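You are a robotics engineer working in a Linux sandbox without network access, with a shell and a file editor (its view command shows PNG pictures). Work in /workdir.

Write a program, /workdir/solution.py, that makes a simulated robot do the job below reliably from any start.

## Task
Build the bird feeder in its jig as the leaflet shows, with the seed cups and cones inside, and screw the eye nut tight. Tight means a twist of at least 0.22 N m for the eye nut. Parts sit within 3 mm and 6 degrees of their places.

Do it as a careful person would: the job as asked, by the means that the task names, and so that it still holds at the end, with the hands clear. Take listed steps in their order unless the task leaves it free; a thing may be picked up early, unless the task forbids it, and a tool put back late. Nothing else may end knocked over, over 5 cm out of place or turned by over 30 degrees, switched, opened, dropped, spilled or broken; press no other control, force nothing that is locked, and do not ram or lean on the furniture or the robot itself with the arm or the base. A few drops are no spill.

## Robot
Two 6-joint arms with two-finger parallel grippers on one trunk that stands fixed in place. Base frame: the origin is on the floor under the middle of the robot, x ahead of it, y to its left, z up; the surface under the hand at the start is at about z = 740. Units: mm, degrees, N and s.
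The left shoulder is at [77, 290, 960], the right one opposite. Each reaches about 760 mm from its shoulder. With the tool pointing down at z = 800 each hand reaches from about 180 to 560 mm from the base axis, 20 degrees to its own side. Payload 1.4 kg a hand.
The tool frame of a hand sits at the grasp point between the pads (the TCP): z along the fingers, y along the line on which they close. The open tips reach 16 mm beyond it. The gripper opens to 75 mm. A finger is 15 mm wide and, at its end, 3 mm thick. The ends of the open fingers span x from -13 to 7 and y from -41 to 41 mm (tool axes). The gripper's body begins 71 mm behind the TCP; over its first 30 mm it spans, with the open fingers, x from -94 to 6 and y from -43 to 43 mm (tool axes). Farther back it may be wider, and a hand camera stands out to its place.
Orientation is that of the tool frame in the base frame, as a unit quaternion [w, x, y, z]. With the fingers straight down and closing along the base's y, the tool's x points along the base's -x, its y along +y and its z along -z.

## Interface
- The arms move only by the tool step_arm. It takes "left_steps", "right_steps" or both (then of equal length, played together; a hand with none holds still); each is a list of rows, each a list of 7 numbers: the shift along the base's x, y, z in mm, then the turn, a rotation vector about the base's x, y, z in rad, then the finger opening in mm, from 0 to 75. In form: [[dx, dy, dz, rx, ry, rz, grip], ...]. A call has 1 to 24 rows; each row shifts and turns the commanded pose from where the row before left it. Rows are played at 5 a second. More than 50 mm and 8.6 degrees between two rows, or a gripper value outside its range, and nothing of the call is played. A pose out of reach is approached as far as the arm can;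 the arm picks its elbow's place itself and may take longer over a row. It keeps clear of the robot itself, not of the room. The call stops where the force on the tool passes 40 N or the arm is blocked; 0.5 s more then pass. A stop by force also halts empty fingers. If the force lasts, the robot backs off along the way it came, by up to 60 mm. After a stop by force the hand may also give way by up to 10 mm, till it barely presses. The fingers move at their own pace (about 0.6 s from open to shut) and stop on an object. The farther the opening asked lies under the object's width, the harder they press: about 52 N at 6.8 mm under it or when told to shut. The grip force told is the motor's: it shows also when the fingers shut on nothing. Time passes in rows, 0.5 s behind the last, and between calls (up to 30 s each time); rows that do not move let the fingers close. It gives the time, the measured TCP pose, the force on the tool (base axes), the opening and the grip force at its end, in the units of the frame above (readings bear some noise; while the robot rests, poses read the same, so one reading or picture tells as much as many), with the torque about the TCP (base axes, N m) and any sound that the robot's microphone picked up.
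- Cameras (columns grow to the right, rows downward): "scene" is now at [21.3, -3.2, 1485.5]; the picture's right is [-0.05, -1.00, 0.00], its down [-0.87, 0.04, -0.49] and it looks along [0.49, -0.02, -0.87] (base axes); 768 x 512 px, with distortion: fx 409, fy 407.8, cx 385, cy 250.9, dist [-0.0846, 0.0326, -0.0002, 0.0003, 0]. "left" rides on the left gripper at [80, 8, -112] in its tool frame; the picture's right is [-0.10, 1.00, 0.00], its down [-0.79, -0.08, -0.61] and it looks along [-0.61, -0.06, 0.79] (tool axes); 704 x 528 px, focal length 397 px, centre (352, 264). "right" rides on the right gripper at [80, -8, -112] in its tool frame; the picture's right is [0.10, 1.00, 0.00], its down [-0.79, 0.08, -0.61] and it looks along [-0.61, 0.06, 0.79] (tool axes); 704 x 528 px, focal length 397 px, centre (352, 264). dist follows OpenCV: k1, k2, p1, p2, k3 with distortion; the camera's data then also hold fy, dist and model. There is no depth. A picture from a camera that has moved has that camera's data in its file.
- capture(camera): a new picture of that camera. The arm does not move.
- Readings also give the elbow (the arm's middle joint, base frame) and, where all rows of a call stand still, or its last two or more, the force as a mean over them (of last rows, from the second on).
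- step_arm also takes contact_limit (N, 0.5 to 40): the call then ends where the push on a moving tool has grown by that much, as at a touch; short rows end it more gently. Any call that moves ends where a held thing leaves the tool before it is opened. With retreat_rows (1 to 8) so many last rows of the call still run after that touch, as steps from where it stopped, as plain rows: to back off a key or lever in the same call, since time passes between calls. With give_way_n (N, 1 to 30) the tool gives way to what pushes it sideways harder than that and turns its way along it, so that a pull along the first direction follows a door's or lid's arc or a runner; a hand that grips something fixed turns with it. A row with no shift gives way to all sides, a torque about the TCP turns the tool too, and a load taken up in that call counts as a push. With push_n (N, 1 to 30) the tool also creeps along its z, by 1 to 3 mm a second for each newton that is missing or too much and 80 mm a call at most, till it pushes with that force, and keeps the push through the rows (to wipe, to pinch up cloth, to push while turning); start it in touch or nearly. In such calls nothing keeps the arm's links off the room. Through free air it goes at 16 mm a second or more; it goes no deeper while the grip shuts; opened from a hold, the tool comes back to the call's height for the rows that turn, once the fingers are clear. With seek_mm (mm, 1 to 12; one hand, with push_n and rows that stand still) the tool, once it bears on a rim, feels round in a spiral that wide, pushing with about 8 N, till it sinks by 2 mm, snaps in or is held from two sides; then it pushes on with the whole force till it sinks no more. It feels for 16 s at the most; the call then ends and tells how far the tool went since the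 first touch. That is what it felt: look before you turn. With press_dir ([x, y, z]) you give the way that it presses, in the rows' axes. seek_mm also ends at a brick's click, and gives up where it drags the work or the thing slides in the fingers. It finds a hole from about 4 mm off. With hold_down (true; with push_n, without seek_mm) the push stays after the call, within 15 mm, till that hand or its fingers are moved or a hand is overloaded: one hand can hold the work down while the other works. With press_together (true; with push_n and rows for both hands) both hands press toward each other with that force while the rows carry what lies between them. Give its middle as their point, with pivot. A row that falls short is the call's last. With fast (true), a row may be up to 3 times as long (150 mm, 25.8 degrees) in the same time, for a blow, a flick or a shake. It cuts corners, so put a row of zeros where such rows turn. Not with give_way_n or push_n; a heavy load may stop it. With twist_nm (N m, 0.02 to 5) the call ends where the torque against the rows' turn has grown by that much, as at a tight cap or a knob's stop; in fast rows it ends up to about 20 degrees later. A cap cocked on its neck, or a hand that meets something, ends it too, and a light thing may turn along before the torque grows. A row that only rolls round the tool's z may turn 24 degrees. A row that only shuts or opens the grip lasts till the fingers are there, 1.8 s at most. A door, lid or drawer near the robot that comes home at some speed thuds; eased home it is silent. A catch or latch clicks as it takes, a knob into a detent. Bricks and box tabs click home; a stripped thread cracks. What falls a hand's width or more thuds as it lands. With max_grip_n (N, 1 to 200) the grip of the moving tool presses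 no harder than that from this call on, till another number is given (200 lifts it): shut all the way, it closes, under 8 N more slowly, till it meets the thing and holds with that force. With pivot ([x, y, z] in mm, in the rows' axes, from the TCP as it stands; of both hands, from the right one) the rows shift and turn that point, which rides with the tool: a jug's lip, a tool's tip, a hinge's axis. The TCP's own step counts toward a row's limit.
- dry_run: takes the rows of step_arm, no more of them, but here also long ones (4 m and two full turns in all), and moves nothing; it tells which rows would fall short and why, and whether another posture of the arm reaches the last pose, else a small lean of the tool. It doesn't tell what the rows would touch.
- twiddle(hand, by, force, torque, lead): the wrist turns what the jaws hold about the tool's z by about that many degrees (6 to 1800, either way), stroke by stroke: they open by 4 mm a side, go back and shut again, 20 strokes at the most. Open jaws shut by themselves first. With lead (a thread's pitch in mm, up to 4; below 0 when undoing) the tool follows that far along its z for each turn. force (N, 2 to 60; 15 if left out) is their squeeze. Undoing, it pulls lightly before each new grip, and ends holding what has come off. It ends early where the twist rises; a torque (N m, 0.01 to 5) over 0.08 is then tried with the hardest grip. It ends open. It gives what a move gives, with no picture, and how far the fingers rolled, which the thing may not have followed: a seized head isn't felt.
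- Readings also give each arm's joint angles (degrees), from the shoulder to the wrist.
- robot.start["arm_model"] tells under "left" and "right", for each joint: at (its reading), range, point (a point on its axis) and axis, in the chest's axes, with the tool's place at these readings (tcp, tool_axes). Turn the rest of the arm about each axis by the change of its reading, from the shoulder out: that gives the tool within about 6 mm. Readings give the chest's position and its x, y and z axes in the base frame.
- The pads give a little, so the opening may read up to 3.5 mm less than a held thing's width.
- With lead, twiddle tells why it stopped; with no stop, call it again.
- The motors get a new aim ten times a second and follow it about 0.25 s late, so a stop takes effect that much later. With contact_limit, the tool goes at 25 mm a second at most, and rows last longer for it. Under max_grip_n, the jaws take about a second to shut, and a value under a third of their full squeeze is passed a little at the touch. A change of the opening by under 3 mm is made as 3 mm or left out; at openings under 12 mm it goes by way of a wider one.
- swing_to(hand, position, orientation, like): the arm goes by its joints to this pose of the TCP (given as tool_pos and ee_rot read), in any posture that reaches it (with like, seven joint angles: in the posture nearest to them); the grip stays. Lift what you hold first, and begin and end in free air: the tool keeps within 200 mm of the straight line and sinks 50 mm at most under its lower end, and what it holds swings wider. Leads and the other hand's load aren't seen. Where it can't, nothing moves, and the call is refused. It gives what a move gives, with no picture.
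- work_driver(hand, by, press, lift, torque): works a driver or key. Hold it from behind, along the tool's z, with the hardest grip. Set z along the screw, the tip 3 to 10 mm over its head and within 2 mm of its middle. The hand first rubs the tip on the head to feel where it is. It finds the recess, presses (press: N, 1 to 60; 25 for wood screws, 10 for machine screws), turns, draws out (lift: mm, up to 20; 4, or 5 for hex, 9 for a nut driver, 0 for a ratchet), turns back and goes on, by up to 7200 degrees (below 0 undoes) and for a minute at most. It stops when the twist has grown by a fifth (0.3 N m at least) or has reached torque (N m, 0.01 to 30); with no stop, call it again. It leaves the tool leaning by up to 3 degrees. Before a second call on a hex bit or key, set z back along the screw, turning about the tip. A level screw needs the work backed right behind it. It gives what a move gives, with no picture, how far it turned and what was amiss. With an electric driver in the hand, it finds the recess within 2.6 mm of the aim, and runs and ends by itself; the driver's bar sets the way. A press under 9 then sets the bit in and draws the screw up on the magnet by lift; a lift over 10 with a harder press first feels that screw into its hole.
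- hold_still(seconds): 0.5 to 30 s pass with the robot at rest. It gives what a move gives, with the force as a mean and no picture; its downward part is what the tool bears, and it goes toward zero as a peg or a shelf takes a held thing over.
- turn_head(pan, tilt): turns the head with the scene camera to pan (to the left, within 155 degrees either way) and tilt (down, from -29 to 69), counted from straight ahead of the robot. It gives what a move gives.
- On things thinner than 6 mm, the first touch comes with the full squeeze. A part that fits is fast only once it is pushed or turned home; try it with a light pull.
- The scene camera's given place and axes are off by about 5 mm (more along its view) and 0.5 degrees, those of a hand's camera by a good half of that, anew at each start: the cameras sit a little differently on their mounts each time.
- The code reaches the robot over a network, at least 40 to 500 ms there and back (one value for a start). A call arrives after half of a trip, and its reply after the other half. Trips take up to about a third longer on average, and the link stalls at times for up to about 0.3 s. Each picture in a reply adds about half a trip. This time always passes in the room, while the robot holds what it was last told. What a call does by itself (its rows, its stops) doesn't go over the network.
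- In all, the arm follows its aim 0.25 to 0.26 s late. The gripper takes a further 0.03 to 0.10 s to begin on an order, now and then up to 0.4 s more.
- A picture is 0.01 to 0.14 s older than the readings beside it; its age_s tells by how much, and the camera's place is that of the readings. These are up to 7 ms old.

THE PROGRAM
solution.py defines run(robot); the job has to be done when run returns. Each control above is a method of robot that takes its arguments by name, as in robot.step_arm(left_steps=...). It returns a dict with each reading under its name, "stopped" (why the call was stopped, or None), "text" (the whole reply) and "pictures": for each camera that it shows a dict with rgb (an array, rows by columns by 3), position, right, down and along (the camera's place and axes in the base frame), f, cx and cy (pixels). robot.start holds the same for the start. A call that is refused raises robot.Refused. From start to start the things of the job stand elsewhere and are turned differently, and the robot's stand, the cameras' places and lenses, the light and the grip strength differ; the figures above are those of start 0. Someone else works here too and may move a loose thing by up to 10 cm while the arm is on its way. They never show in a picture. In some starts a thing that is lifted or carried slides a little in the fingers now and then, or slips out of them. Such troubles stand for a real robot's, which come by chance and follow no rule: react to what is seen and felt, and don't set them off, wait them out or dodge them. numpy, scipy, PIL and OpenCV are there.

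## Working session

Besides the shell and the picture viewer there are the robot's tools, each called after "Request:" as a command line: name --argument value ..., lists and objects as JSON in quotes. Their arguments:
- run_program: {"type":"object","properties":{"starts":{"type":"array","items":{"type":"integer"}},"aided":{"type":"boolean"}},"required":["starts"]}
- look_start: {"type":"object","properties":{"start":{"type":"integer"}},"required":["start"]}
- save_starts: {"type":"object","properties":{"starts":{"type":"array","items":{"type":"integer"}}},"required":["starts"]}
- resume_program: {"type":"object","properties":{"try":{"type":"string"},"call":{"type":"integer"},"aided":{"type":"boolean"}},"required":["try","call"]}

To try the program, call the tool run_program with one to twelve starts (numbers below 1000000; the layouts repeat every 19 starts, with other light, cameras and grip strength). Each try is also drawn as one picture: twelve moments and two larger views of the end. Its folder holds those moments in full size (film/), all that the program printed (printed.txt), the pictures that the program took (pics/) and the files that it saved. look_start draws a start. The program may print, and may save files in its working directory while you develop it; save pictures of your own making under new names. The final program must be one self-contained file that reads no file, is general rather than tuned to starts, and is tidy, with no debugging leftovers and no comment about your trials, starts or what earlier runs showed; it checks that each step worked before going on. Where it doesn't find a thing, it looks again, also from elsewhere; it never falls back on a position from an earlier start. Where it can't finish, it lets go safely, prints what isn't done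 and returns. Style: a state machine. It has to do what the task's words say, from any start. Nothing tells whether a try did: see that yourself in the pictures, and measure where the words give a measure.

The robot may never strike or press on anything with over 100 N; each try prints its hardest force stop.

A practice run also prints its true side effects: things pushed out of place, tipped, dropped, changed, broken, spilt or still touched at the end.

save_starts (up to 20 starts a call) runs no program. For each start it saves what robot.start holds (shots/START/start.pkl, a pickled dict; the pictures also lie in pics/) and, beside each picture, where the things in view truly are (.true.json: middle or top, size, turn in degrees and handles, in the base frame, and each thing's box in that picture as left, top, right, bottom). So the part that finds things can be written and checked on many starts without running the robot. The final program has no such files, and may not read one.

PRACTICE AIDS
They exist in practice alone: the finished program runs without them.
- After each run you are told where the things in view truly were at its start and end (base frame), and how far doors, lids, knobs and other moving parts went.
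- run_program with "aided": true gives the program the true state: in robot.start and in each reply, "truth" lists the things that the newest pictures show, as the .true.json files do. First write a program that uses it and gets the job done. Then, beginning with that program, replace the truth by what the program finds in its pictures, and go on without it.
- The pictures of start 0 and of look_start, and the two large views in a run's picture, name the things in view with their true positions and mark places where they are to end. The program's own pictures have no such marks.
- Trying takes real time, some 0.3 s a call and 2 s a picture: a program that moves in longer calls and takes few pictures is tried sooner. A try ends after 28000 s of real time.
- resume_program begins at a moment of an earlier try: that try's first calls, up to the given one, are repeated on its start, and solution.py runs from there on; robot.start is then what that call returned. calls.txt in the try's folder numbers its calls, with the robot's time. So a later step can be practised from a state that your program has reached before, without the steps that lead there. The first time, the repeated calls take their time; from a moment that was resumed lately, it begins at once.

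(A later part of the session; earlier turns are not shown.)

```bash
cd /workdir; cat src/d_kit.py src/e_drive.py
```

```text
# ---------------------------------------------------------------- the kit; its origin is the middle of the base's top

TABLE_HEIGHT = 740.0
MAT_TOP, TABLE_TOP, ROD_TOP, ROOF_PITCH = -30.0, -38.0, 146.7, 22.0
SIGNS = (-1, 1)


def roof(x):
    return 107.0 - abs(x) * np.tan(np.radians(ROOF_PITCH))


def on_roof(x):
    return shift(x, 0, roof(x)) @ turn(Y, np.sign(x) * ROOF_PITCH)


def mirrored(*outline):
    return [(sign * x, z) for sign in SIGNS for x, z in outline]


BASE = Shape(
    (box(both(70.1), both(95.1), (-20, 0)),
     *[box(both(20.2), (s * 71.8, s * 84.2), (-18, 0)) for s in SIGNS],
     *[rod(15.3, (-15, 0), shift(s * 32), 32) for s in SIGNS],
     *[box((s * 45, s * 70.1), (t * 39.8, t * 50.2), (-15.1, -4.7)) for s in SIGNS for t in SIGNS]),
    rod(2.9, (0, ROD_TOP)), *[rod(2.9, (0, 15.7), shift(0, s * 45)) for s in SIGNS])
JIG_AND_RACKS = Shape(
    box(both(78.2), both(103.1), (MAT_TOP, -20)),
    *[(box((s * 50.2, s * 78.2), (t * 75.1, t * 103.1), (-20, -12)),
       box((s * 50.2, s * 70.1), (t * 75.1, t * 95.1), (-20, -12))) for s in SIGNS for t in SIGNS],
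    box((-35.3, 115.3), (-215.8, -134.2), (MAT_TOP, -14)),
    *[box((x - 5, x + 5), (122, 400), (MAT_TOP, -22)) for x in (-15, 95)],
    *[box((x - 3.9, x + 3.9), (125, 284.6), (MAT_TOP, -22)) for x in (-145.5, -110.5)],
    *[box((x - 8, x + 8), (-375, -235), (MAT_TOP, -20)) for x in (0, 80)],
    *[box((x - 8, x + 8), (y + t * 3.5, y + t * 9.7), (-20, -11)) for x in (0, 80) for y in (-255, -305) for t in SIGNS],
    *[rod(2.5, (MAT_TOP, -16), shift(-115, y)) for y in (-160.3, -230.3)])
MAT = Shape(box((-190, 149.7), both(409.7), (TABLE_TOP, MAT_TOP)), spacing=4)
TABLE = Shape(box((-220, 500), both(900), (TABLE_TOP - 100, TABLE_TOP)))
LEAFLET = Shape(box((165, 400), (-330, 330), (TABLE_TOP, 40)), box((200, 400), (-330, 330), (40, 130)),
                box((240, 400), (-330, 330), (130, 260)))

TURNED = [turn(Z, angle) for angle in (0, 180)]
ROUND = [turn(Z, angle) for angle in range(0, 360, 15)]


def pinches(points, width, cost=0.0, axes=np.eye(4), depths=(0, 6, 10)):
    """Places where the pads can take a part, closing along y of the given axes."""
    return [(shift(*point) @ axes, width, cost + 0.02 * abs(point[0]), depths) for point in points]


@dataclass(eq=False)
class Kind:
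    """One kind of part: its shape, the turns that leave it alike, how it can be held and how it can lie."""
    name: str
    shape: Shape
    twins: list
    pinches: list
    rests: list
    tones: tuple
    squeeze: float = 200

    @property
    def long(self):
        return self.shape.radius > 50

    @cached_property
    def template(self):
        """A few points on the edges (place, direction, face normals, whether round), and a few inside."""
        place, tangent, _, first, second, smooth, length, _ = self.shape.outline
        chosen = RNG.choice(len(place), 130, p=length / length.sum())
        direction = np.where(smooth[:, None], unit(first + second), tangent)
        inner = RNG.uniform(self.shape.corners.min(0), self.shape.corners.max(0), (600, 3))
        inner = inner[self.shape.distance(inner) < -1.5][:24]
        return *[column[chosen].astype(np.float32) for column in (place, direction, first, second)], smooth[chosen], inner

    @cached_property
    def grasps(self):
        """Poses of the tool in the part's frame, with the width held and how poor the hold is."""
        found = []
        for pinch, width, cost, depths in self.pinches:
            for depth, lean, flip in itertools.product(depths, range(0, 360, 10), TURNED):
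                pose = pinch @ turn(Y, lean) @ flip @ shift(2.5 - 0.2 * depth, 0, -depth)
                if gripper(width + 2).distance(apply(inverse(pose), self.shape.skin)).min() > 0:
                    found.append((pose, width, cost + 0.1 * depth))
        return [np.array(column) for column in zip(*found)]


# Tones: red over green and green over blue (as logarithms, less those of the mat), and how busy the texture is,
# each as a mean and a spread.
WOOD = (((0.37, 0.44, 0.05), (0.06, 0.06, 0.1)),)
RED = (((0.97, 0.2, 0.03), (0.15, 0.1, 0.1)),)
GREEN = (((-0.37, 0.35, 0.03), (0.1, 0.08, 0.1)),)
SEEDS = (((0.28, 0.5, 0.11), (0.06, 0.08, 0.05)),)
PAPER = (((0.13, 0.19, 0.03), (0.06, 0.08, 0.04)), ((0.21, 0.41, 0.035), (0.04, 0.06, 0.02)))
STEEL = (((0.08, 0.1, 0.15), (0.1, 0.12, 0.08)), ((0.19, 0.24, 0.07), (0.05, 0.06, 0.06)))
BACKGROUND = (((0.26, 0.39, 0.01), (0.035, 0.04, 0.02)), ((0, 0, 0.01), (0.04, 0.05, 0.02)))

ACROSS = turn(X, 90)
PERCH = Kind("perch", Shape(box(both(33), both(5), both(5))),
             [turn(X, angle) @ end for angle in range(0, 360, 90) for end in TURNED],
             pinches([(x, 0, 0) for x in (5, 12, 18, 24)], 10, depths=(6, 10)), [np.eye(4)], WOOD)
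CUP = Kind("seed cup", Shape(rod(15.1, (0, 36), sides=24), spacing=1), ROUND,
           pinches([(0, 0, z) for z in (22, 28)], 30, depths=(3, 8)), [np.eye(4), turn(Y, 90)], PAPER, 25)
CONE = Kind("cone", Shape(lathe([(13.5, 0), (17.5, 7), (19, 17), (18.2, 29), (15, 41), (10, 50), (4, 54)]), spacing=1), ROUND,
            pinches([(0, 0, 20)], 37, depths=(2, 6)), [np.eye(4), turn(Y, 100)], SEEDS, 25)
GABLE = Kind("gable", Shape(
    (box(both(72), both(6), (0, 24.4)), *[box((s * 58.5, s * 65.7), both(6), (11, 24.4)) for s in SIGNS]),
    box(both(20), both(6), (-16, 0)),
    *[slab(mirrored(*pair), 6) for pair in (((58.5, 24.4), (39.9, 29.2)), ((39.9, 29.2), (32, 43.3)),
                                            ((32, 43.3), (35.9, 59.4)))],
    (slab(mirrored((35.9, 59.4), (56, 73.7), (56, roof(56)), (7.7, roof(7.7))), 6), box(both(7.7), both(6), (85.2, 104))),
    *[rod(2.9, (0, 9.1), on_roof(s * x)) for s in SIGNS for x in (19.4, 50)]), TURNED,
    pinches([(0, 0, 72), (0, 0, 55), (24, 0, 80), (42, 0, 78), (20, 0, 45), (45, 0, 13)], 12, depths=(0, 6))
    + pinches([(0, 0, -8)], 40, 2, turn(Z, 90), (6, 10)), [ACROSS], WOOD)
RAIL = Kind("side rail", Shape((box(both(94), both(3), both(13)),
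                                *[box((s * 71.2, s * 85), both(3), (-13, -4.4)) for s in SIGNS])), TURNED,
            pinches([(x, 0, 4) for x in (0, 15, 28, 42, 56)], 6) + pinches([(x, 0, 0) for x in (0, 50)], 26, 2, ACROSS, (10, 13)),
            [ACROSS, np.eye(4), turn(X, 180)], RED)
BEAM = Kind("ridge beam", Shape((box(both(94), both(7), both(12)), box(both(3.5), both(3.5), both(12)),
                                 *[box((s * 71.3, s * 84.8), both(7), (-12, -6.4)) for s in SIGNS])), TURNED,
            pinches([(x, 0, 3) for x in (0, 16, 30, 44, 58)], 14) + pinches([(x, 0, 0) for x in (0, 25, 50)], 24, 2, ACROSS, (6, 10)),
            [np.eye(4), ACROSS, turn(X, 180)], WOOD)
SLAT = Kind("roof slat", Shape((box(both(100), both(16), both(3.5)), *[rod(3.5, both(3.5), shift(s * 78)) for s in SIGNS])),
            [end @ face for end in TURNED for face in (np.eye(4), turn(X, 180))],
            pinches([(x, 0, 0) for x in (0, 20, 38, 55)], 32, depths=(8, 11, 13)), [np.eye(4)], GREEN)
BOARD = Kind("ridge board", Shape((Convex([(x, y, z) for x in both(100) for y, z in mirrored((15, 0), (15, 12), (12, 15))]),
                                   Convex([(x, y, z) for x in both(100) for y, z in mirrored((15, 0), (0, 6))]),
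                                   box(both(3.6), both(3.6), (0, 15)))), TURNED,
             pinches([(x, 0, 6) for x in (0, 18, 36, 54, 72)], 30, depths=(7, 10, 12)), [np.eye(4), turn(X, 180), ACROSS], RED)
BEAD = Kind("spacer", Shape((rod(11.1, both(5.1), sides=24), rod(3.4, both(5.1))), spacing=1),
            [spin @ face for spin in ROUND for face in (np.eye(4), turn(X, 180))],
            pinches([(0, 0, 0)], 22, depths=(8, 11, 13)), [np.eye(4), ACROSS], WOOD)
NUT = Kind("eye nut", Shape((rod(10.5, (0, 14.2), sides=24), rod(3.6, (0, 8))), *hoop(12.5, 3.4, 28.7), spacing=1), TURNED,
           pinches([(0, 0, 38)], 7, depths=(2,)) + pinches([(0, 0, 28.7)], 32, 1, turn(Z, 90), (8, 12))
           + [pinch for angle in range(0, 180, 30) for pinch in pinches([(0, 0, 7)], 21, 0, turn(Z, angle), (8, 11))],
           [np.eye(4), turn(X, 104.5)], STEEL)

RACKED = ([(PERCH, shift(-127.7, 142 + 42 * k, -17), 0) for k in range(4)]
          + [(SLAT, shift(40, 142 + 60 * k, -18.5), 0) for k in range(4)]
          + [(GABLE, shift(40, y, -14), 16) for y in (-150, -200)]
          + [(RAIL, shift(40, y, -7), 9) for y in (-255, -305)])
LOOSE = (CUP, CUP, CONE, CONE, BEAM, BOARD, BEAD, NUT)


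@dataclass(eq=False)
class Seat:
    """A part's place in the feeder: the way it goes in, how far, and how much of that it must be led."""
    kind: Kind
    pose: np.ndarray
    way: np.ndarray
    travel: float
    led: float


ALONG = turn(Z, 90)
LEAFLET_STEPS = (
    [Seat(PERCH, shift(s * 81, t * 45, -10), -s * X, 22, 22) for s in (1, -1) for t in SIGNS],
    [Seat(CUP, shift(s * 32, 0, -15), -Z, 15, 8) for s in (1, -1)],
    [Seat(CONE, shift(0, s * 45), -Z, 15.7, 15.7) for s in SIGNS],
    [Seat(GABLE, shift(0, s * 78), -Z, 16, 16) for s in (1, -1)],
    [Seat(RAIL, shift(s * 62.1, 0, 15.4) @ ALONG, -Z, 13.4, 9) for s in (1, -1)],
    [Seat(BEAM, shift(0, 0, 91.6) @ ALONG, -Z, 67.1, 52)],
    [Seat(SLAT, on_roof(x) @ shift(z=3.5) @ ALONG, -on_roof(x)[:3, 2], 9.1, 2) for x in (50, 19.4, -19.4, -50)],
    [Seat(BOARD, shift(0, 0, 108.5) @ ALONG, -Z, 32.2, 15)],
    [Seat(BEAD, shift(0, 0, 128.5), -Z, 23.2, 10)],
    [Seat(NUT, shift(0, 0, ROD_TOP - 2), -Z, 2, 2)])


# ---------------------------------------------------------------- driving the arms

DEAD_BAND = np.array([0.14, 0.27, 0.32, 0.58, 0.52, 0.52])
STICK_SLIP = np.array([0.11, 0.13, 0.16, 0.16, 0.13, 0.13])
JOINT_SETS = [list(chosen) for count in range(1, 7) for chosen in itertools.combinations(range(6), count)]


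def nominal_mount(hand):
    """The hand's camera in the tool frame."""
    place = np.array([80.0, -8.0 * SIDE[hand], -112.0])
    along = unit(np.array([0, 0, -9.0]) - place)
    right = unit(np.cross(along, Z))
    return frame(place, np.array([right, np.cross(along, right), along]).T)


class Arm:
    """One arm: its readings, and a Kalman filter for how far it truly stands from them.

    The filter holds the joints' offsets, their drift with posture, a shift of the arm's base and a twist of the tool.
    """

    DRIFT = np.array([0.12, 0.15, 0.2, 0.3, 0.3, 0.25])

    def __init__(self, hand, reply):
        self.hand, self.mount = hand, nominal_mount(hand)
        self.state = np.zeros(21)
        self.cov = np.diag(np.r_[1, 1, 1.2, 2.2, 2.5, 2.2, self.DRIFT, 8, 8, 1, 1, 1, 1, np.radians([0.3] * 3)] ** 2)
        self.q = joints_for(hand, read_pose(reply, hand))
        self.lag = np.zeros(6)
        self.told_mount = inverse(read_pose(reply, hand)) @ picture_pose(reply["pictures"][hand])
        self.grip = 75.0
        self.read(reply)

    def read(self, reply):
        self.width, self.force = reply[self.hand + "_grip_width"], np.array(reply[self.hand + "_wrist_force"])
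        self.stands_at(read_pose(reply, self.hand))

    def stands_at(self, reading):
        q = joints_for(self.hand, reading)
        kept = np.exp(-(abs(q - self.q).clip(0, 1) * 0.2 + np.linalg.norm(q - self.q) / 60))
        fade = np.r_[np.ones(6), kept, np.ones(9)]
        self.state *= fade
        self.cov *= np.outer(fade, fade)
        self.cov[6:12, 6:12] += np.diag((1 - kept ** 2) * self.DRIFT ** 2)
        self.q, self.lag = q, (self.lag + self.q - q).clip(-1.4 * DEAD_BAND, 1.4 * DEAD_BAND)

    @property
    def offsets(self):
        return self.state[:6] + self.state[6:12]

    def pose_at(self, q):
        return moved(tool_pose(self.hand, q + self.offsets), self.state[12:15]) @ nudged(np.eye(4), self.state[15:])

    @property
    def pose(self):
        return self.pose_at(self.q)

    def joints(self, poses):
        """The readings at which the tool truly has these poses."""
        bare = shift(*-self.state[12:15]) @ poses @ inverse(nudged(np.eye(4), self.state[15:]))
        return joints_for(self.hand, bare) - self.offsets

    def camera(self):
        """The camera's pose, its covariance, and how it depends on the filter's state."""
        tool, joints = self.pose, jacobian(self.hand, self.q + self.offsets)
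        camera = tool @ self.mount
        rows = lever(camera[:3, 3] - tool[:3, 3]) @ np.hstack([joints, joints, np.eye(6, 3), np.kron(np.eye(2), tool[:3, :3])])
        return camera, rows @ self.cov @ rows.T + spread(0.12, 0.03), rows

    def learn(self, pose, cov):
        """Takes in where a picture has shown the camera to be."""
        camera, before, rows = self.camera()
        gain = self.cov @ rows.T @ np.linalg.inv(before)
        self.state += gain @ twist_between(camera, pose)
        self.cov -= gain @ (before - cov) @ gain.T


class Drive:
    """Sends the arms along paths of joint angles, and leads each joint by what its friction holds back."""

    def __init__(self, robot):
        self.robot = robot
        self.arms = [Arm(hand, robot.start) for hand in HANDS]

    def other(self, arm):
        return self.arms[1 - self.arms.index(arm)]

    def call(self, control, **arguments):
        reply = getattr(self.robot, control)(**arguments)
        for arm in self.arms:
            arm.read(reply)
        return reply

    def step(self, arm, twists, **options):
        return self.call("step_arm", **{arm.hand + "_steps": [[*map(float, twist), float(arm.grip)] for twist in twists]},
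                         **options)

    def follow(self, arm, path, still=1, **options):
        """Plays the path, one row for each of its postures; returns the last reply."""
        postures = np.vstack([arm.q, *path, *[path[-1]] * still])
        lags = [arm.lag]
        for change in np.diff(postures, axis=0):
            lags.append(np.where(abs(change) > 0.02, np.sign(change) * DEAD_BAND, lags[-1]))
        commands = [tool_pose(arm.hand, q) for q in postures + lags]
        twists = [twist_between(a, b) for a, b in zip(commands, commands[1:])]
        for first in range(0, len(twists), 24):
            reply = self.step(arm, twists[first:first + 24], **options)
            if reply["stopped"]:
                arm.lag = np.zeros(6)
                return reply
        arm.lag = (lags[-1] + postures[-1] - arm.q).clip(-1.4 * DEAD_BAND, 1.4 * DEAD_BAND)
        return reply

    def sweep(self, arm, postures, pace=38.0):
        """Goes through the postures, on straight lines of the joints, with a gentle start and end."""
        corners = np.vstack([arm.q, *postures])
        fine = np.vstack([np.linspace(a, b, 40)[1:] for a, b in zip(corners, corners[1:])])
        tools = [tool_pose(arm.hand, q) for q in np.vstack([arm.q, fine])]
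        spent = np.cumsum([max(mm / pace, degrees / 6.5, 1e-6) for mm, degrees in map(gap, tools, tools[1:])])
        count = int(spent[-1]) + 4
        speed = np.minimum(np.minimum(np.arange(1, count + 1), np.arange(count, 0, -1)) / 3, 1)
        times = np.cumsum(speed) / speed.sum() * spent[-1]
        path = np.array([np.interp(times, np.r_[0, spent], np.r_[first, column]) for first, column in zip(arm.q, fine.T)]).T
        return self.follow(arm, path)

    def line(self, arm, *goals, pace=10.0, still=1, **options):
        """Moves the tool through the goals on straight lines, by at most pace mm a row."""
        poses = []
        for start, goal in zip((arm.pose, *goals), goals):
            twist, (mm, degrees) = twist_between(start, goal), gap(start, goal)
            count = int(max(mm, 5 * degrees) / pace) + 1
            poses += [nudged(start, twist * (k + 1) / count) for k in range(count)]
        return self.follow(arm, arm.joints(np.array(poses)), still, **options)

    def trim(self, arm, goal, metric, tries=5):
        """Brings the tool near the goal by small steps of as few joints as will do; returns the error left.

        The metric maps a twist of the tool to an error of which 1 is just good enough.
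        """
        for _ in range(tries):
            error = metric @ twist_between(arm.pose, goal)
            if np.linalg.norm(error) < 1:
                break
            effect, options = metric @ jacobian(arm.hand, arm.q + arm.offsets), []
            for chosen in JOINT_SETS:
                change = np.zeros(6)
                change[chosen] = np.linalg.lstsq(effect[:, chosen], error, rcond=None)[0]
                scatter = np.sum((effect * STICK_SLIP)[:, chosen] ** 2)
                options.append((np.sum((effect @ change - error) ** 2) + 0.5 * scatter + 0.1 * change @ change, change))
            self.follow(arm, [arm.q + min(options, key=lambda option: option[0])[1]], still=2)
        return np.linalg.norm(metric @ twist_between(arm.pose, goal))

    def set_grip(self, arm, opening, **options):
        arm.grip = float(np.clip(opening, 0, 75))
        return self.step(arm, np.zeros((1, 6)), **options)
```

```bash
cd /workdir; cat src/f_vision.py src/g_find.py
```

```text
# ---------------------------------------------------------------- seeing

@dataclass(eq=False)
class Body:
    """A rigid thing: its shape, its pose, the covariance of that pose, and whether its edges are looked for."""
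    shape: Shape
    pose: np.ndarray
    cov: np.ndarray = None
    traced: bool = True


class View:
    """One picture, as from a pinhole camera whose pose is x right, y down, z along."""

    BINS = 8

    def __init__(self, picture):
        self.focal = np.array([picture["f"], picture.get("fy", picture["f"])], float)
        self.middle = np.array([picture["cx"], picture["cy"]], float)
        image = np.ascontiguousarray(picture["rgb"]).astype(np.float32)
        if "dist" in picture:
            matrix = np.array([[self.focal[0], 0, self.middle[0]], [0, self.focal[1], self.middle[1]], [0, 0, 1]])
            image = cv2.undistort(image, matrix, np.array(picture["dist"], float))
        self.rgb = image
        self.size = np.array(image.shape[1::-1])
        self.pose = self.told = picture_pose(picture)
        self.cov = None
        self.channels = cv2.GaussianBlur(image @ np.float32([[0.33, 0.9, -0.45], [0.34, -0.9, -0.45], [0.33, 0, 0.9]]),
                                         (0, 0), 0.7)
        self._maps = {}

    def project(self, points):
        local = (points - self.pose[:3, 3]) @ self.pose[:3, :3]
        return local[..., :2] / np.maximum(local[..., 2:], 1e-3) * self.focal + self.middle

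    def rays(self, pixels):
        flat = (np.atleast_2d(pixels) - self.middle) / self.focal
        return unit(np.c_[flat, np.ones(len(flat))] @ self.pose[:3, :3].T)

    def on_plane(self, pixels, height):
        rays = self.rays(pixels)
        return self.pose[:3, 3] + rays * ((height - self.pose[2, 3]) / rays[:, 2:])

    def inside(self, pixels, margin=4):
        return ((pixels > margin) & (pixels < self.size - margin)).all(-1)

    def pixel_motion(self, points):
        """How the points' pixels move as the points move: n x 2 x 3."""
        local = (points - self.pose[:3, 3]) @ self.pose[:3, :3]
        axes = self.pose[:3, :3].T
        return (axes[None, :2] - (local[:, :2] / local[:, 2:])[:, :, None] * axes[2]) \
            * (self.focal[None, :, None] / local[:, 2, None, None])

    def sample(self, image, pixels):
        if not pixels.size:
            return np.zeros((*pixels.shape[:-1], image.shape[2]), np.float32)
        flat = pixels.reshape(-1, pixels.shape[-2], 2).astype(np.float32) if pixels.ndim > 2 \
            else pixels[:, None].astype(np.float32)
        return cv2.remap(image, flat, None, cv2.INTER_LINEAR, borderMode=cv2.BORDER_REPLICATE) \
            .reshape(*pixels.shape[:-1], -1)

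    def edge_map(self, blur):
        """For each edge direction, how much edge lies near each pixel, less what is common there."""
        if not self._maps:
            smooth = cv2.GaussianBlur(self.channels, (0, 0), 0.7)
            gx, gy = cv2.Sobel(smooth, cv2.CV_32F, 1, 0, scale=0.125), cv2.Sobel(smooth, cv2.CV_32F, 0, 1, scale=0.125)
            ones = np.ones(3, np.float32)
            xx, yy, xy = (gx * gx) @ ones, (gy * gy) @ ones, (gx * gy) @ ones
            contrast = np.sqrt(xx + yy) / (smooth[..., 0] + 25)
            contrast = np.maximum(contrast - 0.8 * cv2.GaussianBlur(np.minimum(contrast, 0.04), (0, 0), 3), 0)
            strength = contrast / (contrast + 0.02)
            angle = np.arctan2(2 * xy, xx - yy)
            self._maps[0] = [strength * np.maximum(np.cos(angle - 2 * np.pi * k / self.BINS), 0) ** 3
                             for k in range(self.BINS)]
        if blur not in self._maps:
            self._maps[blur] = np.array([cv2.GaussianBlur(layer, (0, 0), blur) for layer in self._maps[0]]) * np.sqrt(blur)
        return self._maps[blur]

    def edge_scores(self, points, bins, blur):
        """For each set of edge points, how much edge of their directions lies there."""
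        return self.edge_at(self.project(points), bins, blur).mean(-1)

    def edge_at(self, pixels, bins, blur):
        column, row = ((pixels[..., k] + 0.5).astype(int).clip(0, self.size[k] - 1) for k in (0, 1))
        return self.edge_map(blur)[bins, row, column]


def in_sight(eye, points, bodies):
    """Which of the points none of the bodies hides from the eye."""
    depth = np.linalg.norm(points - eye, axis=1)
    rays, seen = (points - eye) / depth[:, None], np.ones(len(points), bool)
    for body in bodies:
        near = rays_near(eye, rays, apply(body.pose, body.shape.centre), body.shape.radius)
        near = near[seen[near]]
        if len(near):
            axes = body.pose[:3, :3]
            seen[near] = body.shape.cast((eye - body.pose[:3, 3]) @ axes, rays[near] @ axes) > depth[near] - 0.2
    return seen


def shown_edges(view, bodies, traced, pitch):
    """The edge points of the traced bodies that the view should show, some pitch pixels apart: place, tangent, owner."""
    eye, columns = view.pose[:3, 3], [np.zeros((0, 10))]
    for index, body in enumerate(bodies):
        if body.traced if traced is None else body in traced:
            place, tangent, out, first, second, smooth, length, rank = body.shape.outline
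            sight = place - (eye - body.pose[:3, 3]) @ body.pose[:3, :3]
            seen = length * np.linalg.norm(np.cross(tangent, sight), axis=1) * view.focal[0] / (sight ** 2).sum(1)
            keep = (rank * pitch < seen) & (~smooth | ((first * sight).sum(1) * (second * sight).sum(1) < 0))
            keep &= view.inside(view.project(apply(body.pose, place)))
            columns.append(np.c_[place[keep], tangent[keep], np.full(keep.sum(), index),
                                 apply(body.pose, place[keep] + 0.3 * out[keep])])
    table = np.vstack(columns)
    table = table[in_sight(eye, table[:, 7:], bodies)]
    return table[:, :3], table[:, 3:6], table[:, 6].astype(int)


class Trace:
    """The model edges that a view should show, as points in their bodies' frames."""

    def __init__(self, view, bodies, traced=None, pitch=4.0, edges=None):
        self.view, self.bodies = view, bodies
        self.place, self.tangent, self.owner = edges or shown_edges(view, bodies, traced, pitch)
        self.update()

    def update(self):
        poses = np.array([body.pose for body in self.bodies])[self.owner]
        self.points = np.einsum("nij,nj->ni", poses[:, :3, :3], self.place) + poses[:, :3, 3]
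        self.pixels = self.view.project(self.points)
        self.motion = self.view.pixel_motion(self.points)
        self.along = unit(np.einsum("nij,njk,nk->ni", self.motion, poses[:, :3, :3], self.tangent))
        self.across = self.along[:, ::-1] * (-1, 1)

    def of(self, bodies):
        return np.isin(self.owner, [i for i, body in enumerate(self.bodies) if body in bodies])

    def bins(self):
        return (np.arctan2(self.across[:, 1], self.across[:, 0]) / np.pi * View.BINS).round().astype(int) % View.BINS

    def jacobian(self, origin):
        """Pixel motion for a twist of the points about the origin: n x 2 x 6."""
        return np.concatenate([self.motion, np.cross((self.points - origin)[:, None], self.motion)], axis=2)

    def measure(self, reach):
        """Finds the picture's edges across each model edge: their offsets and how clear they are."""
        steps = np.arange(-reach - 2, reach + 3)
        grid = self.pixels[:, None] + steps[:, None] * self.across[:, None]
        profile = sum(self.view.sample(self.view.channels, grid + k * self.along[:, None]) for k in (-1.5, 0, 1.5)) / 3
        slope = np.linalg.norm(profile[:, 2:] - profile[:, :-2], axis=2) / 2
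        before, here, after = slope[:, :-2], slope[:, 1:-1], slope[:, 2:]
        contrast = np.maximum(here - 0.6, 0) / (profile[:, 2:-2, 0] + 25)
        self.clarity = np.where((here >= before) & (here > after), contrast ** 2 / (contrast ** 2 + 0.018 ** 2), 0)
        self.offsets = steps[2:-2] + 0.5 * (after - before) / np.maximum(2 * here - before - after, 1e-6)
        self.anchor, self.normal = self.pixels.copy(), self.across.copy()
        return self

    def match(self, width):
        """For each point, the offset to the likeliest edge and the weight that it deserves."""
        offsets = self.offsets - ((self.pixels - self.anchor) * self.normal).sum(1)[:, None]
        likely = self.clarity * np.exp(-0.5 * (offsets / width) ** 2)
        rows, best = np.arange(len(offsets)), likely.argmax(1)
        return offsets[rows, best], likely[rows, best] ** 2 / (likely.sum(1) + 0.05)

    def support(self, bodies=None):
        """How well the picture's edges bear the model out (0 to 1), and over how many points."""
        chosen = np.ones(len(self.owner), bool) if bodies is None else self.of(bodies)
        if not chosen.any():
            return 0.0, 0
        return self.match(1.0)[1][chosen].mean(), int(chosen.sum())


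def search(traces, movers, origin, cov, count=1500):
    """The twist about the origin, drawn from cov, that lays the movers' edges best on those of the pictures."""
    root = np.linalg.cholesky(cov + 1e-12 * np.eye(6))
    sets = []
    for trace in traces:
        chosen = np.flatnonzero(trace.of(movers))
        if len(chosen) > 5:
            chosen = chosen[np.linspace(0, len(chosen) - 1, min(len(chosen), 260)).astype(int)]
            sets.append((trace.view, trace.pixels[chosen].astype(np.float32),
                         (trace.jacobian(origin)[chosen] @ root).reshape(-1, 6).astype(np.float32), trace.bins()[chosen]))
    if not sets:
        return np.zeros(6)
    stacked = np.vstack([motion for _, _, motion, _ in sets])
    values, vectors = np.linalg.eigh(2 * stacked.T @ stacked / len(stacked))
    draws = np.vstack([np.zeros(6), 1.2 * RNG.standard_normal((count, 6))])
    widest = np.sqrt(values[-1])
    for blur in [b for b in (8, 4) if widest > 1.5 * b] + [2, 2, 1, 1]:
        score = -0.002 * (draws ** 2).sum(1)
        for view, pixels, motion, bins in sets:
            tried = pixels + (draws.astype(np.float32) @ motion.T).reshape(len(draws), -1, 2)
            score += view.edge_at(tried, bins, blur).sum(1) * 2 / len(stacked)
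        best = draws[np.argsort(-score)[:count // 40]]
        step = 1 / np.sqrt(values / (0.5 * blur) ** 2 + 4)
        draws = np.vstack([best, np.repeat(best, 20, 0) + (RNG.standard_normal((20 * len(best), 6)) * step) @ vectors.T])
    return root @ best[0]


def adjust(traces, free, widths=(3, 2, 1.4, 1, 0.8, 0.8), ties=(), priors=None):
    """Moves the free views and bodies till the edges agree; returns the covariance of each.

    A tie (a, b, pose of b in a, covariance) holds two of them together.
    """
    slots = {item: slice(6 * k, 6 * k + 6) for k, item in enumerate(free)}
    priors = priors or {item: item.pose for item in free}
    for trace in traces:
        trace.update()
    traces = [trace for trace in traces if len(trace.owner)]
    for trace in traces:
        trace.measure(int(2.5 * widths[0]) + 1)
    for width in widths:
        information, pull = 1e-9 * np.eye(6 * len(free)), np.zeros(6 * len(free))
        for item, slot in slots.items():
            if item.cov is not None:
                weight = np.linalg.inv(item.cov)
                information[slot, slot] += weight
                pull[slot] += weight @ twist_between(item.pose, priors[item])
        for a, b, relative, cov in ties:
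            rows = np.zeros((6, len(pull)))
            rows[:, slots[b]] = np.eye(6)
            if a in slots:
                rows[:, slots[a]] = -lever(b.pose[:3, 3] - a.pose[:3, 3])
            weighted = rows.T @ np.linalg.inv(cov)
            information += weighted @ rows
            pull += weighted @ twist_between(b.pose, a.pose @ relative)
        for trace in traces:
            offset, weight = trace.match(width)
            rows, across = np.zeros((len(offset), len(pull))), np.einsum("ni,nij->nj", trace.normal, trace.motion)
            for item, slot in slots.items():
                chosen, sign = (slice(None), -1) if item is trace.view else (trace.of([item]), 1)
                rows[chosen, slot] = sign * np.c_[across[chosen], np.cross(trace.points[chosen] - item.pose[:3, 3], across[chosen])]
            weighted = rows.T * (weight / width ** 2)
            information += weighted @ rows
            pull += weighted @ offset
        cov = np.linalg.inv(information)
        step = cov @ pull
        for item, slot in slots.items():
            item.pose = nudged(item.pose, step[slot])
        for trace in traces:
            trace.update()
    return {item: cov[slot, slot] for item, slot in slots.items()}



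# ---------------------------------------------------------------- finding loose parts

@dataclass(eq=False)
class Part(Body):
    """A part of the kit, with how deep it sits in its rack, its seat once it is in, and the arm that holds it."""
    kind: Kind = None
    travel: float = 0.0
    seat: Seat = None
    holder: Arm = None
    in_hand: np.ndarray = None
    play: np.ndarray = None


def likeness(features, tones):
    return np.max([np.exp(-0.5 * (((features - np.float32(mean)) / np.float32(size)) ** 2).sum(-1)) for mean, size in tones], axis=0)


def tone_features(view):
    logs = np.log(cv2.GaussianBlur(view.rgb, (0, 0), 0.8) + 8)
    light = logs.mean(2)
    busy = cv2.GaussianBlur(abs(light - cv2.GaussianBlur(light, (0, 0), 2)), (0, 0), 2)
    return np.dstack([logs[..., 0] - logs[..., 1], logs[..., 1] - logs[..., 2], busy])


class Scan:
    """What a located picture shows besides the bodies that are known."""

    def __init__(self, view, tint):
        self.view, self.bodies, self.maps = view, [], {}
        self.features = tone_features(view) - tint
        self.plain = likeness(self.features, BACKGROUND)
        layers = view.edge_map(0.5)
        angles = 2 * np.pi * np.arange(View.BINS) / View.BINS
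        self.lines = np.einsum("khw,kc->hwc", layers, np.float32([np.cos(angles), np.sin(angles)]).T)
        self.depth = np.full(view.size[::-1], np.inf, np.float32)
        self.free = np.ones(view.size[::-1], np.float32)

    def copy(self, parts):
        """The same scan with these parts known too."""
        twin = copy.copy(self)
        twin.lines, twin.free = self.lines.copy(), self.free.copy()
        twin.explain([Body(part.shape, part.pose) for part in parts])
        return twin

    def explain(self, bodies):
        """Takes these bodies' edges and colours out of what is to be searched."""
        view, eye = self.view, self.view.pose[:3, 3]
        self.bodies, self.maps = self.bodies + bodies, {}
        columns, rows = np.meshgrid(*[np.arange(1.5, size, 4) for size in view.size])
        rays, depth = view.rays(np.c_[columns.ravel(), rows.ravel()]), np.full(columns.size, np.inf, np.float32)
        for body in bodies:
            if body.shape is not MAT:
                near, axes = rays_near(eye, rays, apply(body.pose, body.shape.centre), body.shape.radius), body.pose[:3, :3]
                depth[near] = np.minimum(depth[near], body.shape.cast((eye - body.pose[:3, 3]) @ axes, rays[near] @ axes))
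        depth = cv2.resize(depth.reshape(columns.shape), view.size, interpolation=cv2.INTER_NEAREST)
        self.depth = np.minimum(self.depth, depth)
        self.free[cv2.dilate(np.isfinite(depth).astype(np.uint8), np.ones((5, 5))) > 0] = 0
        known = np.zeros(view.size[::-1], np.uint8)
        column, row = Trace(view, self.bodies, [body for body in bodies if body.traced], 1).pixels.round().astype(int).T
        known[row, column] = 1
        self.lines[cv2.dilate(known, np.ones((5, 5))) > 0] = 0

    def layers(self, kind, blur):
        """For each pixel: the edge direction (doubled), how well the colour suits the kind, and the free depth."""
        if (kind, blur) not in self.maps:
            colour = np.log((likeness(self.features, kind.tones) + 0.1) / (0.7 * self.plain + 0.16)) / 2
            colour = np.minimum(colour, self.free)
            self.maps[kind, blur] = cv2.copyMakeBorder(
                np.dstack([cv2.GaussianBlur(self.lines, (0, 0), blur) * blur ** 0.7, cv2.GaussianBlur(colour, (0, 0), blur),
                           self.depth])[2:-2, 2:-2], 2, 2, 2, 2, cv2.BORDER_CONSTANT, value=0).astype(np.float32)
        return self.maps[kind, blur]

    def read(self, layers, points):
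        """The layers' values at these points (n x 3 x m, in the camera's frame), and whether the points can be seen."""
        view = self.view
        flat = points[:, :2] / np.maximum(points[:, 2:], 1)
        column, row = ((flat[:, k] * float(view.focal[k]) + float(view.middle[k]) + 0.5).clip(0, view.size[k] - 1).astype(np.int32)
                       for k in (0, 1))
        values = layers.reshape(-1, 4)[row * int(view.size[0]) + column]
        return values, (points ** 2).sum(1) < (values[..., 3] + 4) ** 2, flat

    def score(self, kind, poses, blur):
        """How strongly the picture speaks for a part of this kind at each of the poses; blur is in mm."""
        place, direction, first, second, smooth, inner = kind.template
        local = (inverse(self.view.pose) @ poses).astype(np.float32)
        axes, origin = local[:, :3, :3], local[:, :3, 3:]
        scale = self.view.focal[0] / max(self.view.pose[2, 3] - TABLE_HEIGHT, 150) / 1.15
        layers = self.layers(kind, max(round(blur * scale), 1))
        values, seen, _ = self.read(layers, axes @ inner.T.astype(np.float32) + origin)
        scores = (values[..., 2] * seen).mean(1)
        rows = np.flatnonzero(seen.any(1))
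        axes, origin = axes[rows], origin[rows]
        eye = -(origin.transpose(0, 2, 1) @ axes)[:, 0]
        facing = [(eye @ normal.T - (place * normal).sum(1)) / np.linalg.norm(eye, axis=1, keepdims=True) for normal in (first, second)]
        shown = np.where(smooth, abs(facing[0] + facing[1]) < 0.55, np.where(facing[0] * facing[1] < 0, 1, 0.4 * (facing[0] > 0)))
        values, seen, flat = self.read(layers, axes @ place.T + origin)
        heading = axes @ direction.T
        dx, dy = (heading[:, k] - flat[:, k] * heading[:, 2] for k in (0, 1))
        length = np.sqrt(dx * dx + dy * dy) + 1e-6
        agreement = (values[..., 0] * (dx * dx - dy * dy) + values[..., 1] * 2 * dx * dy) / length * np.where(smooth, 1, -1)
        scores[rows] += 1.5 * (shown * seen * (agreement - 0.12 * length)).sum(1) / (shown * length).sum(1)
        return scores * min(scale, 1.0) ** 0.5


class Floor:
    """The heights of the table and of what is known to lie on it."""

    def __init__(self, kit, bodies):
        self.corner = kit[:2, 3] - (320, 800)
        cells = self.corner + 4 * np.stack(np.meshgrid(range(200), range(400), indexing="ij"), -1)
        on_mat = MAT.distance(apply(inverse(kit), np.c_[cells.reshape(-1, 2), np.full(80000, kit[2, 3] + MAT_TOP - 1)])) < 0
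        self.heights = np.where(on_mat, MAT_TOP, TABLE_TOP).reshape(200, 400) + kit[2, 3]
        for body in bodies:
            points = apply(body.pose, body.shape.skin)
            np.maximum.at(self.heights, self.cells(points), points[:, 2])

    def cells(self, points):
        return tuple(((points[..., k] - self.corner[k]) / 4).round().astype(int).clip(0, size - 1) for k, size in enumerate((200, 400)))

    def settle(self, kind, rest, places, headings):
        """The poses in which a part comes to rest on what lies under it."""
        poses = np.tile(np.eye(4), (len(places), 1, 1))
        poses[:, :3, :3] = Rotation.from_rotvec(np.outer(headings, Z)).as_matrix()
        poses[:, :2, 3] = places[:, :2]
        lying = rest @ shift(*-kind.shape.centre)
        skin = apply(lying, kind.shape.skin)
        under = skin[skin[:, 2] < skin[:, 2].min() + 3]
        under = under[np.linspace(0, len(under) - 1, 40).astype(int)]
        heights = self.heights[self.cells(under @ poses[:, :3, :3].transpose(0, 2, 1) + poses[:, None, :3, 3])] - under[:, 2]
        slopes = np.linspace(-0.2, 0.2, 17) if kind.long else np.zeros(1)
        lifts = (heights[:, None] - slopes[:, None] * under[:, 0]).max(2) + 4 * abs(slopes)
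        poses[:, 2, 3] = lifts.min(1) - 4 * abs(slopes[lifts.argmin(1)])
        poses[:, :3, :3] = poses[:, :3, :3] @ Rotation.from_rotvec(np.outer(-slopes[lifts.argmin(1)], Y)).as_matrix()
        return poses @ lying


def resting_doubt(kind, pose):
    """The covariance of a part's pose when it was found lying there."""
    long = kind.long
    axis = np.outer(pose[:3, 0], pose[:3, 0]) * long
    cov = np.diag(np.r_[3, 3, 1.5 + 2 * long, np.radians([2, 2, 10 - 7 * long])] ** 2)
    cov[3:, 3:] += axis * np.radians(9) ** 2
    return cov


def guesses(scans, floor, kind, rest, places):
    """The likeliest poses for a part that lies in this way with its middle near one of the places, each with its score."""
    middles = np.c_[places[:, :2], floor.heights[floor.cells(places)] + np.ptp(apply(rest, kind.shape.skin)[:, 2]) / 2]
    appeal = np.zeros(len(places))
    for scan in scans:
        values, seen, _ = scan.read(scan.layers(kind, 3), apply(inverse(scan.view.pose), middles).T[None])
        appeal += (seen * values[..., 2])[0]
    spots = middles[np.argsort(-appeal - 0.25 * RNG.gumbel(size=len(appeal)))[:500]]
    spots = np.repeat(spots, 8 if kind.long else 4, 0)
    headings = RNG.uniform(0, 2 * np.pi, len(spots))
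    for blur in (5, 4, 3, 2, 1.5, 1.5):
        poses = floor.settle(kind, rest, spots, headings)
        scores = sum(scan.score(kind, poses, blur) for scan in scans)
        order, best = np.argsort(-scores), []
        while len(order) and len(best) < 20:
            near = np.linalg.norm(spots[order, :2] - spots[order[0], :2], axis=1) < 0.6 * kind.shape.radius + 8
            best += list(np.resize(order[near][:4], 4))
            order = order[~near]
        draws = RNG.standard_normal((25 * len(best), 4)) * (np.arange(25 * len(best))[:, None] % 25 > 0)
        spots, headings = np.repeat(spots[best], 25, 0), np.repeat(headings[best], 25)
        spots[:, :2] += blur * (0.7 * draws[:, :2] + 0.03 * kind.shape.radius * draws[:, 3:] * np.c_[np.cos(headings), np.sin(headings)])
        headings += draws[:, 2] * blur / kind.shape.radius * RNG.choice((1, 1, 5), len(spots))
    return [(scores[k], poses[k]) for k in best[::4]]


def fitted(scans, kind, pose):
    """A guess brought onto the pictures' edges: how strongly they speak for it, and the part."""
    part = Part(kind.shape, pose, resting_doubt(kind, pose), False, kind)
    for widths in ((2.5, 1.8, 1.3), (1.3, 1, 1)):
        traces = [Trace(scan.view, [*scan.bodies, part], [part], 2) for scan in scans]
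        cov = adjust(traces, [part], widths, priors={part: pose})[part]
    part.cov = cov + spread(1, 1.5)
    shares, counts = np.array([trace.support() for trace in traces]).T
    scores = [scan.score(kind, part.pose[None], 1.2)[0] for scan in scans]
    return sum(scores) + 2 * (shares - 0.35) @ counts / max(counts.max(), 1), part


def seeds_on_top(scans, pose):
    """Whether the top of a cup at this pose looks more like seeds than its bottom does."""
    disc, evidence = SPHERE * (10, 10, 0), 0
    for scan, (height, sign) in itertools.product(scans, ((37, 1), (0, -1))):
        points, eye = apply(pose @ shift(z=height), disc), scan.view.pose[:3, 3]
        pixels, sight = scan.view.project(points), eye - points[0]
        yellow = scan.view.sample(scan.features, pixels)[:, 1] - np.mean([mean[1] for mean, _ in PAPER])
        seen = in_sight(eye, points, scan.bodies) & scan.view.inside(pixels)
        evidence += sign * max(sign * sight @ pose[:3, 2], 0) / (sight @ sight) * (seen * yellow.clip(-0.1, 0.1)).mean()
    return evidence >= 0


def best_guess(scans, floor, kind, places):
    """The score and the part of this kind that the pictures show best near the places."""
    found = [(score, rank, pose) for rank, rest in enumerate(kind.rests) for score, pose in guesses(scans, floor, kind, rest, places)]
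    found.sort(key=lambda guess: -guess[0])
    fits = [(*fitted(scans, kind, pose), rank) for score, rank, pose in found[:6] if score >= found[0][0] - 0.3 * abs(found[0][0])]
    score, part, rank = max(fits, key=lambda fit: fit[0] * (1 - 0.15 * (fit[2] == 2)))
    if kind is CUP and rank and not seeds_on_top(scans, part.pose):
        part.pose = part.pose @ shift(z=36) @ turn(X, 180)
    return score, part
```

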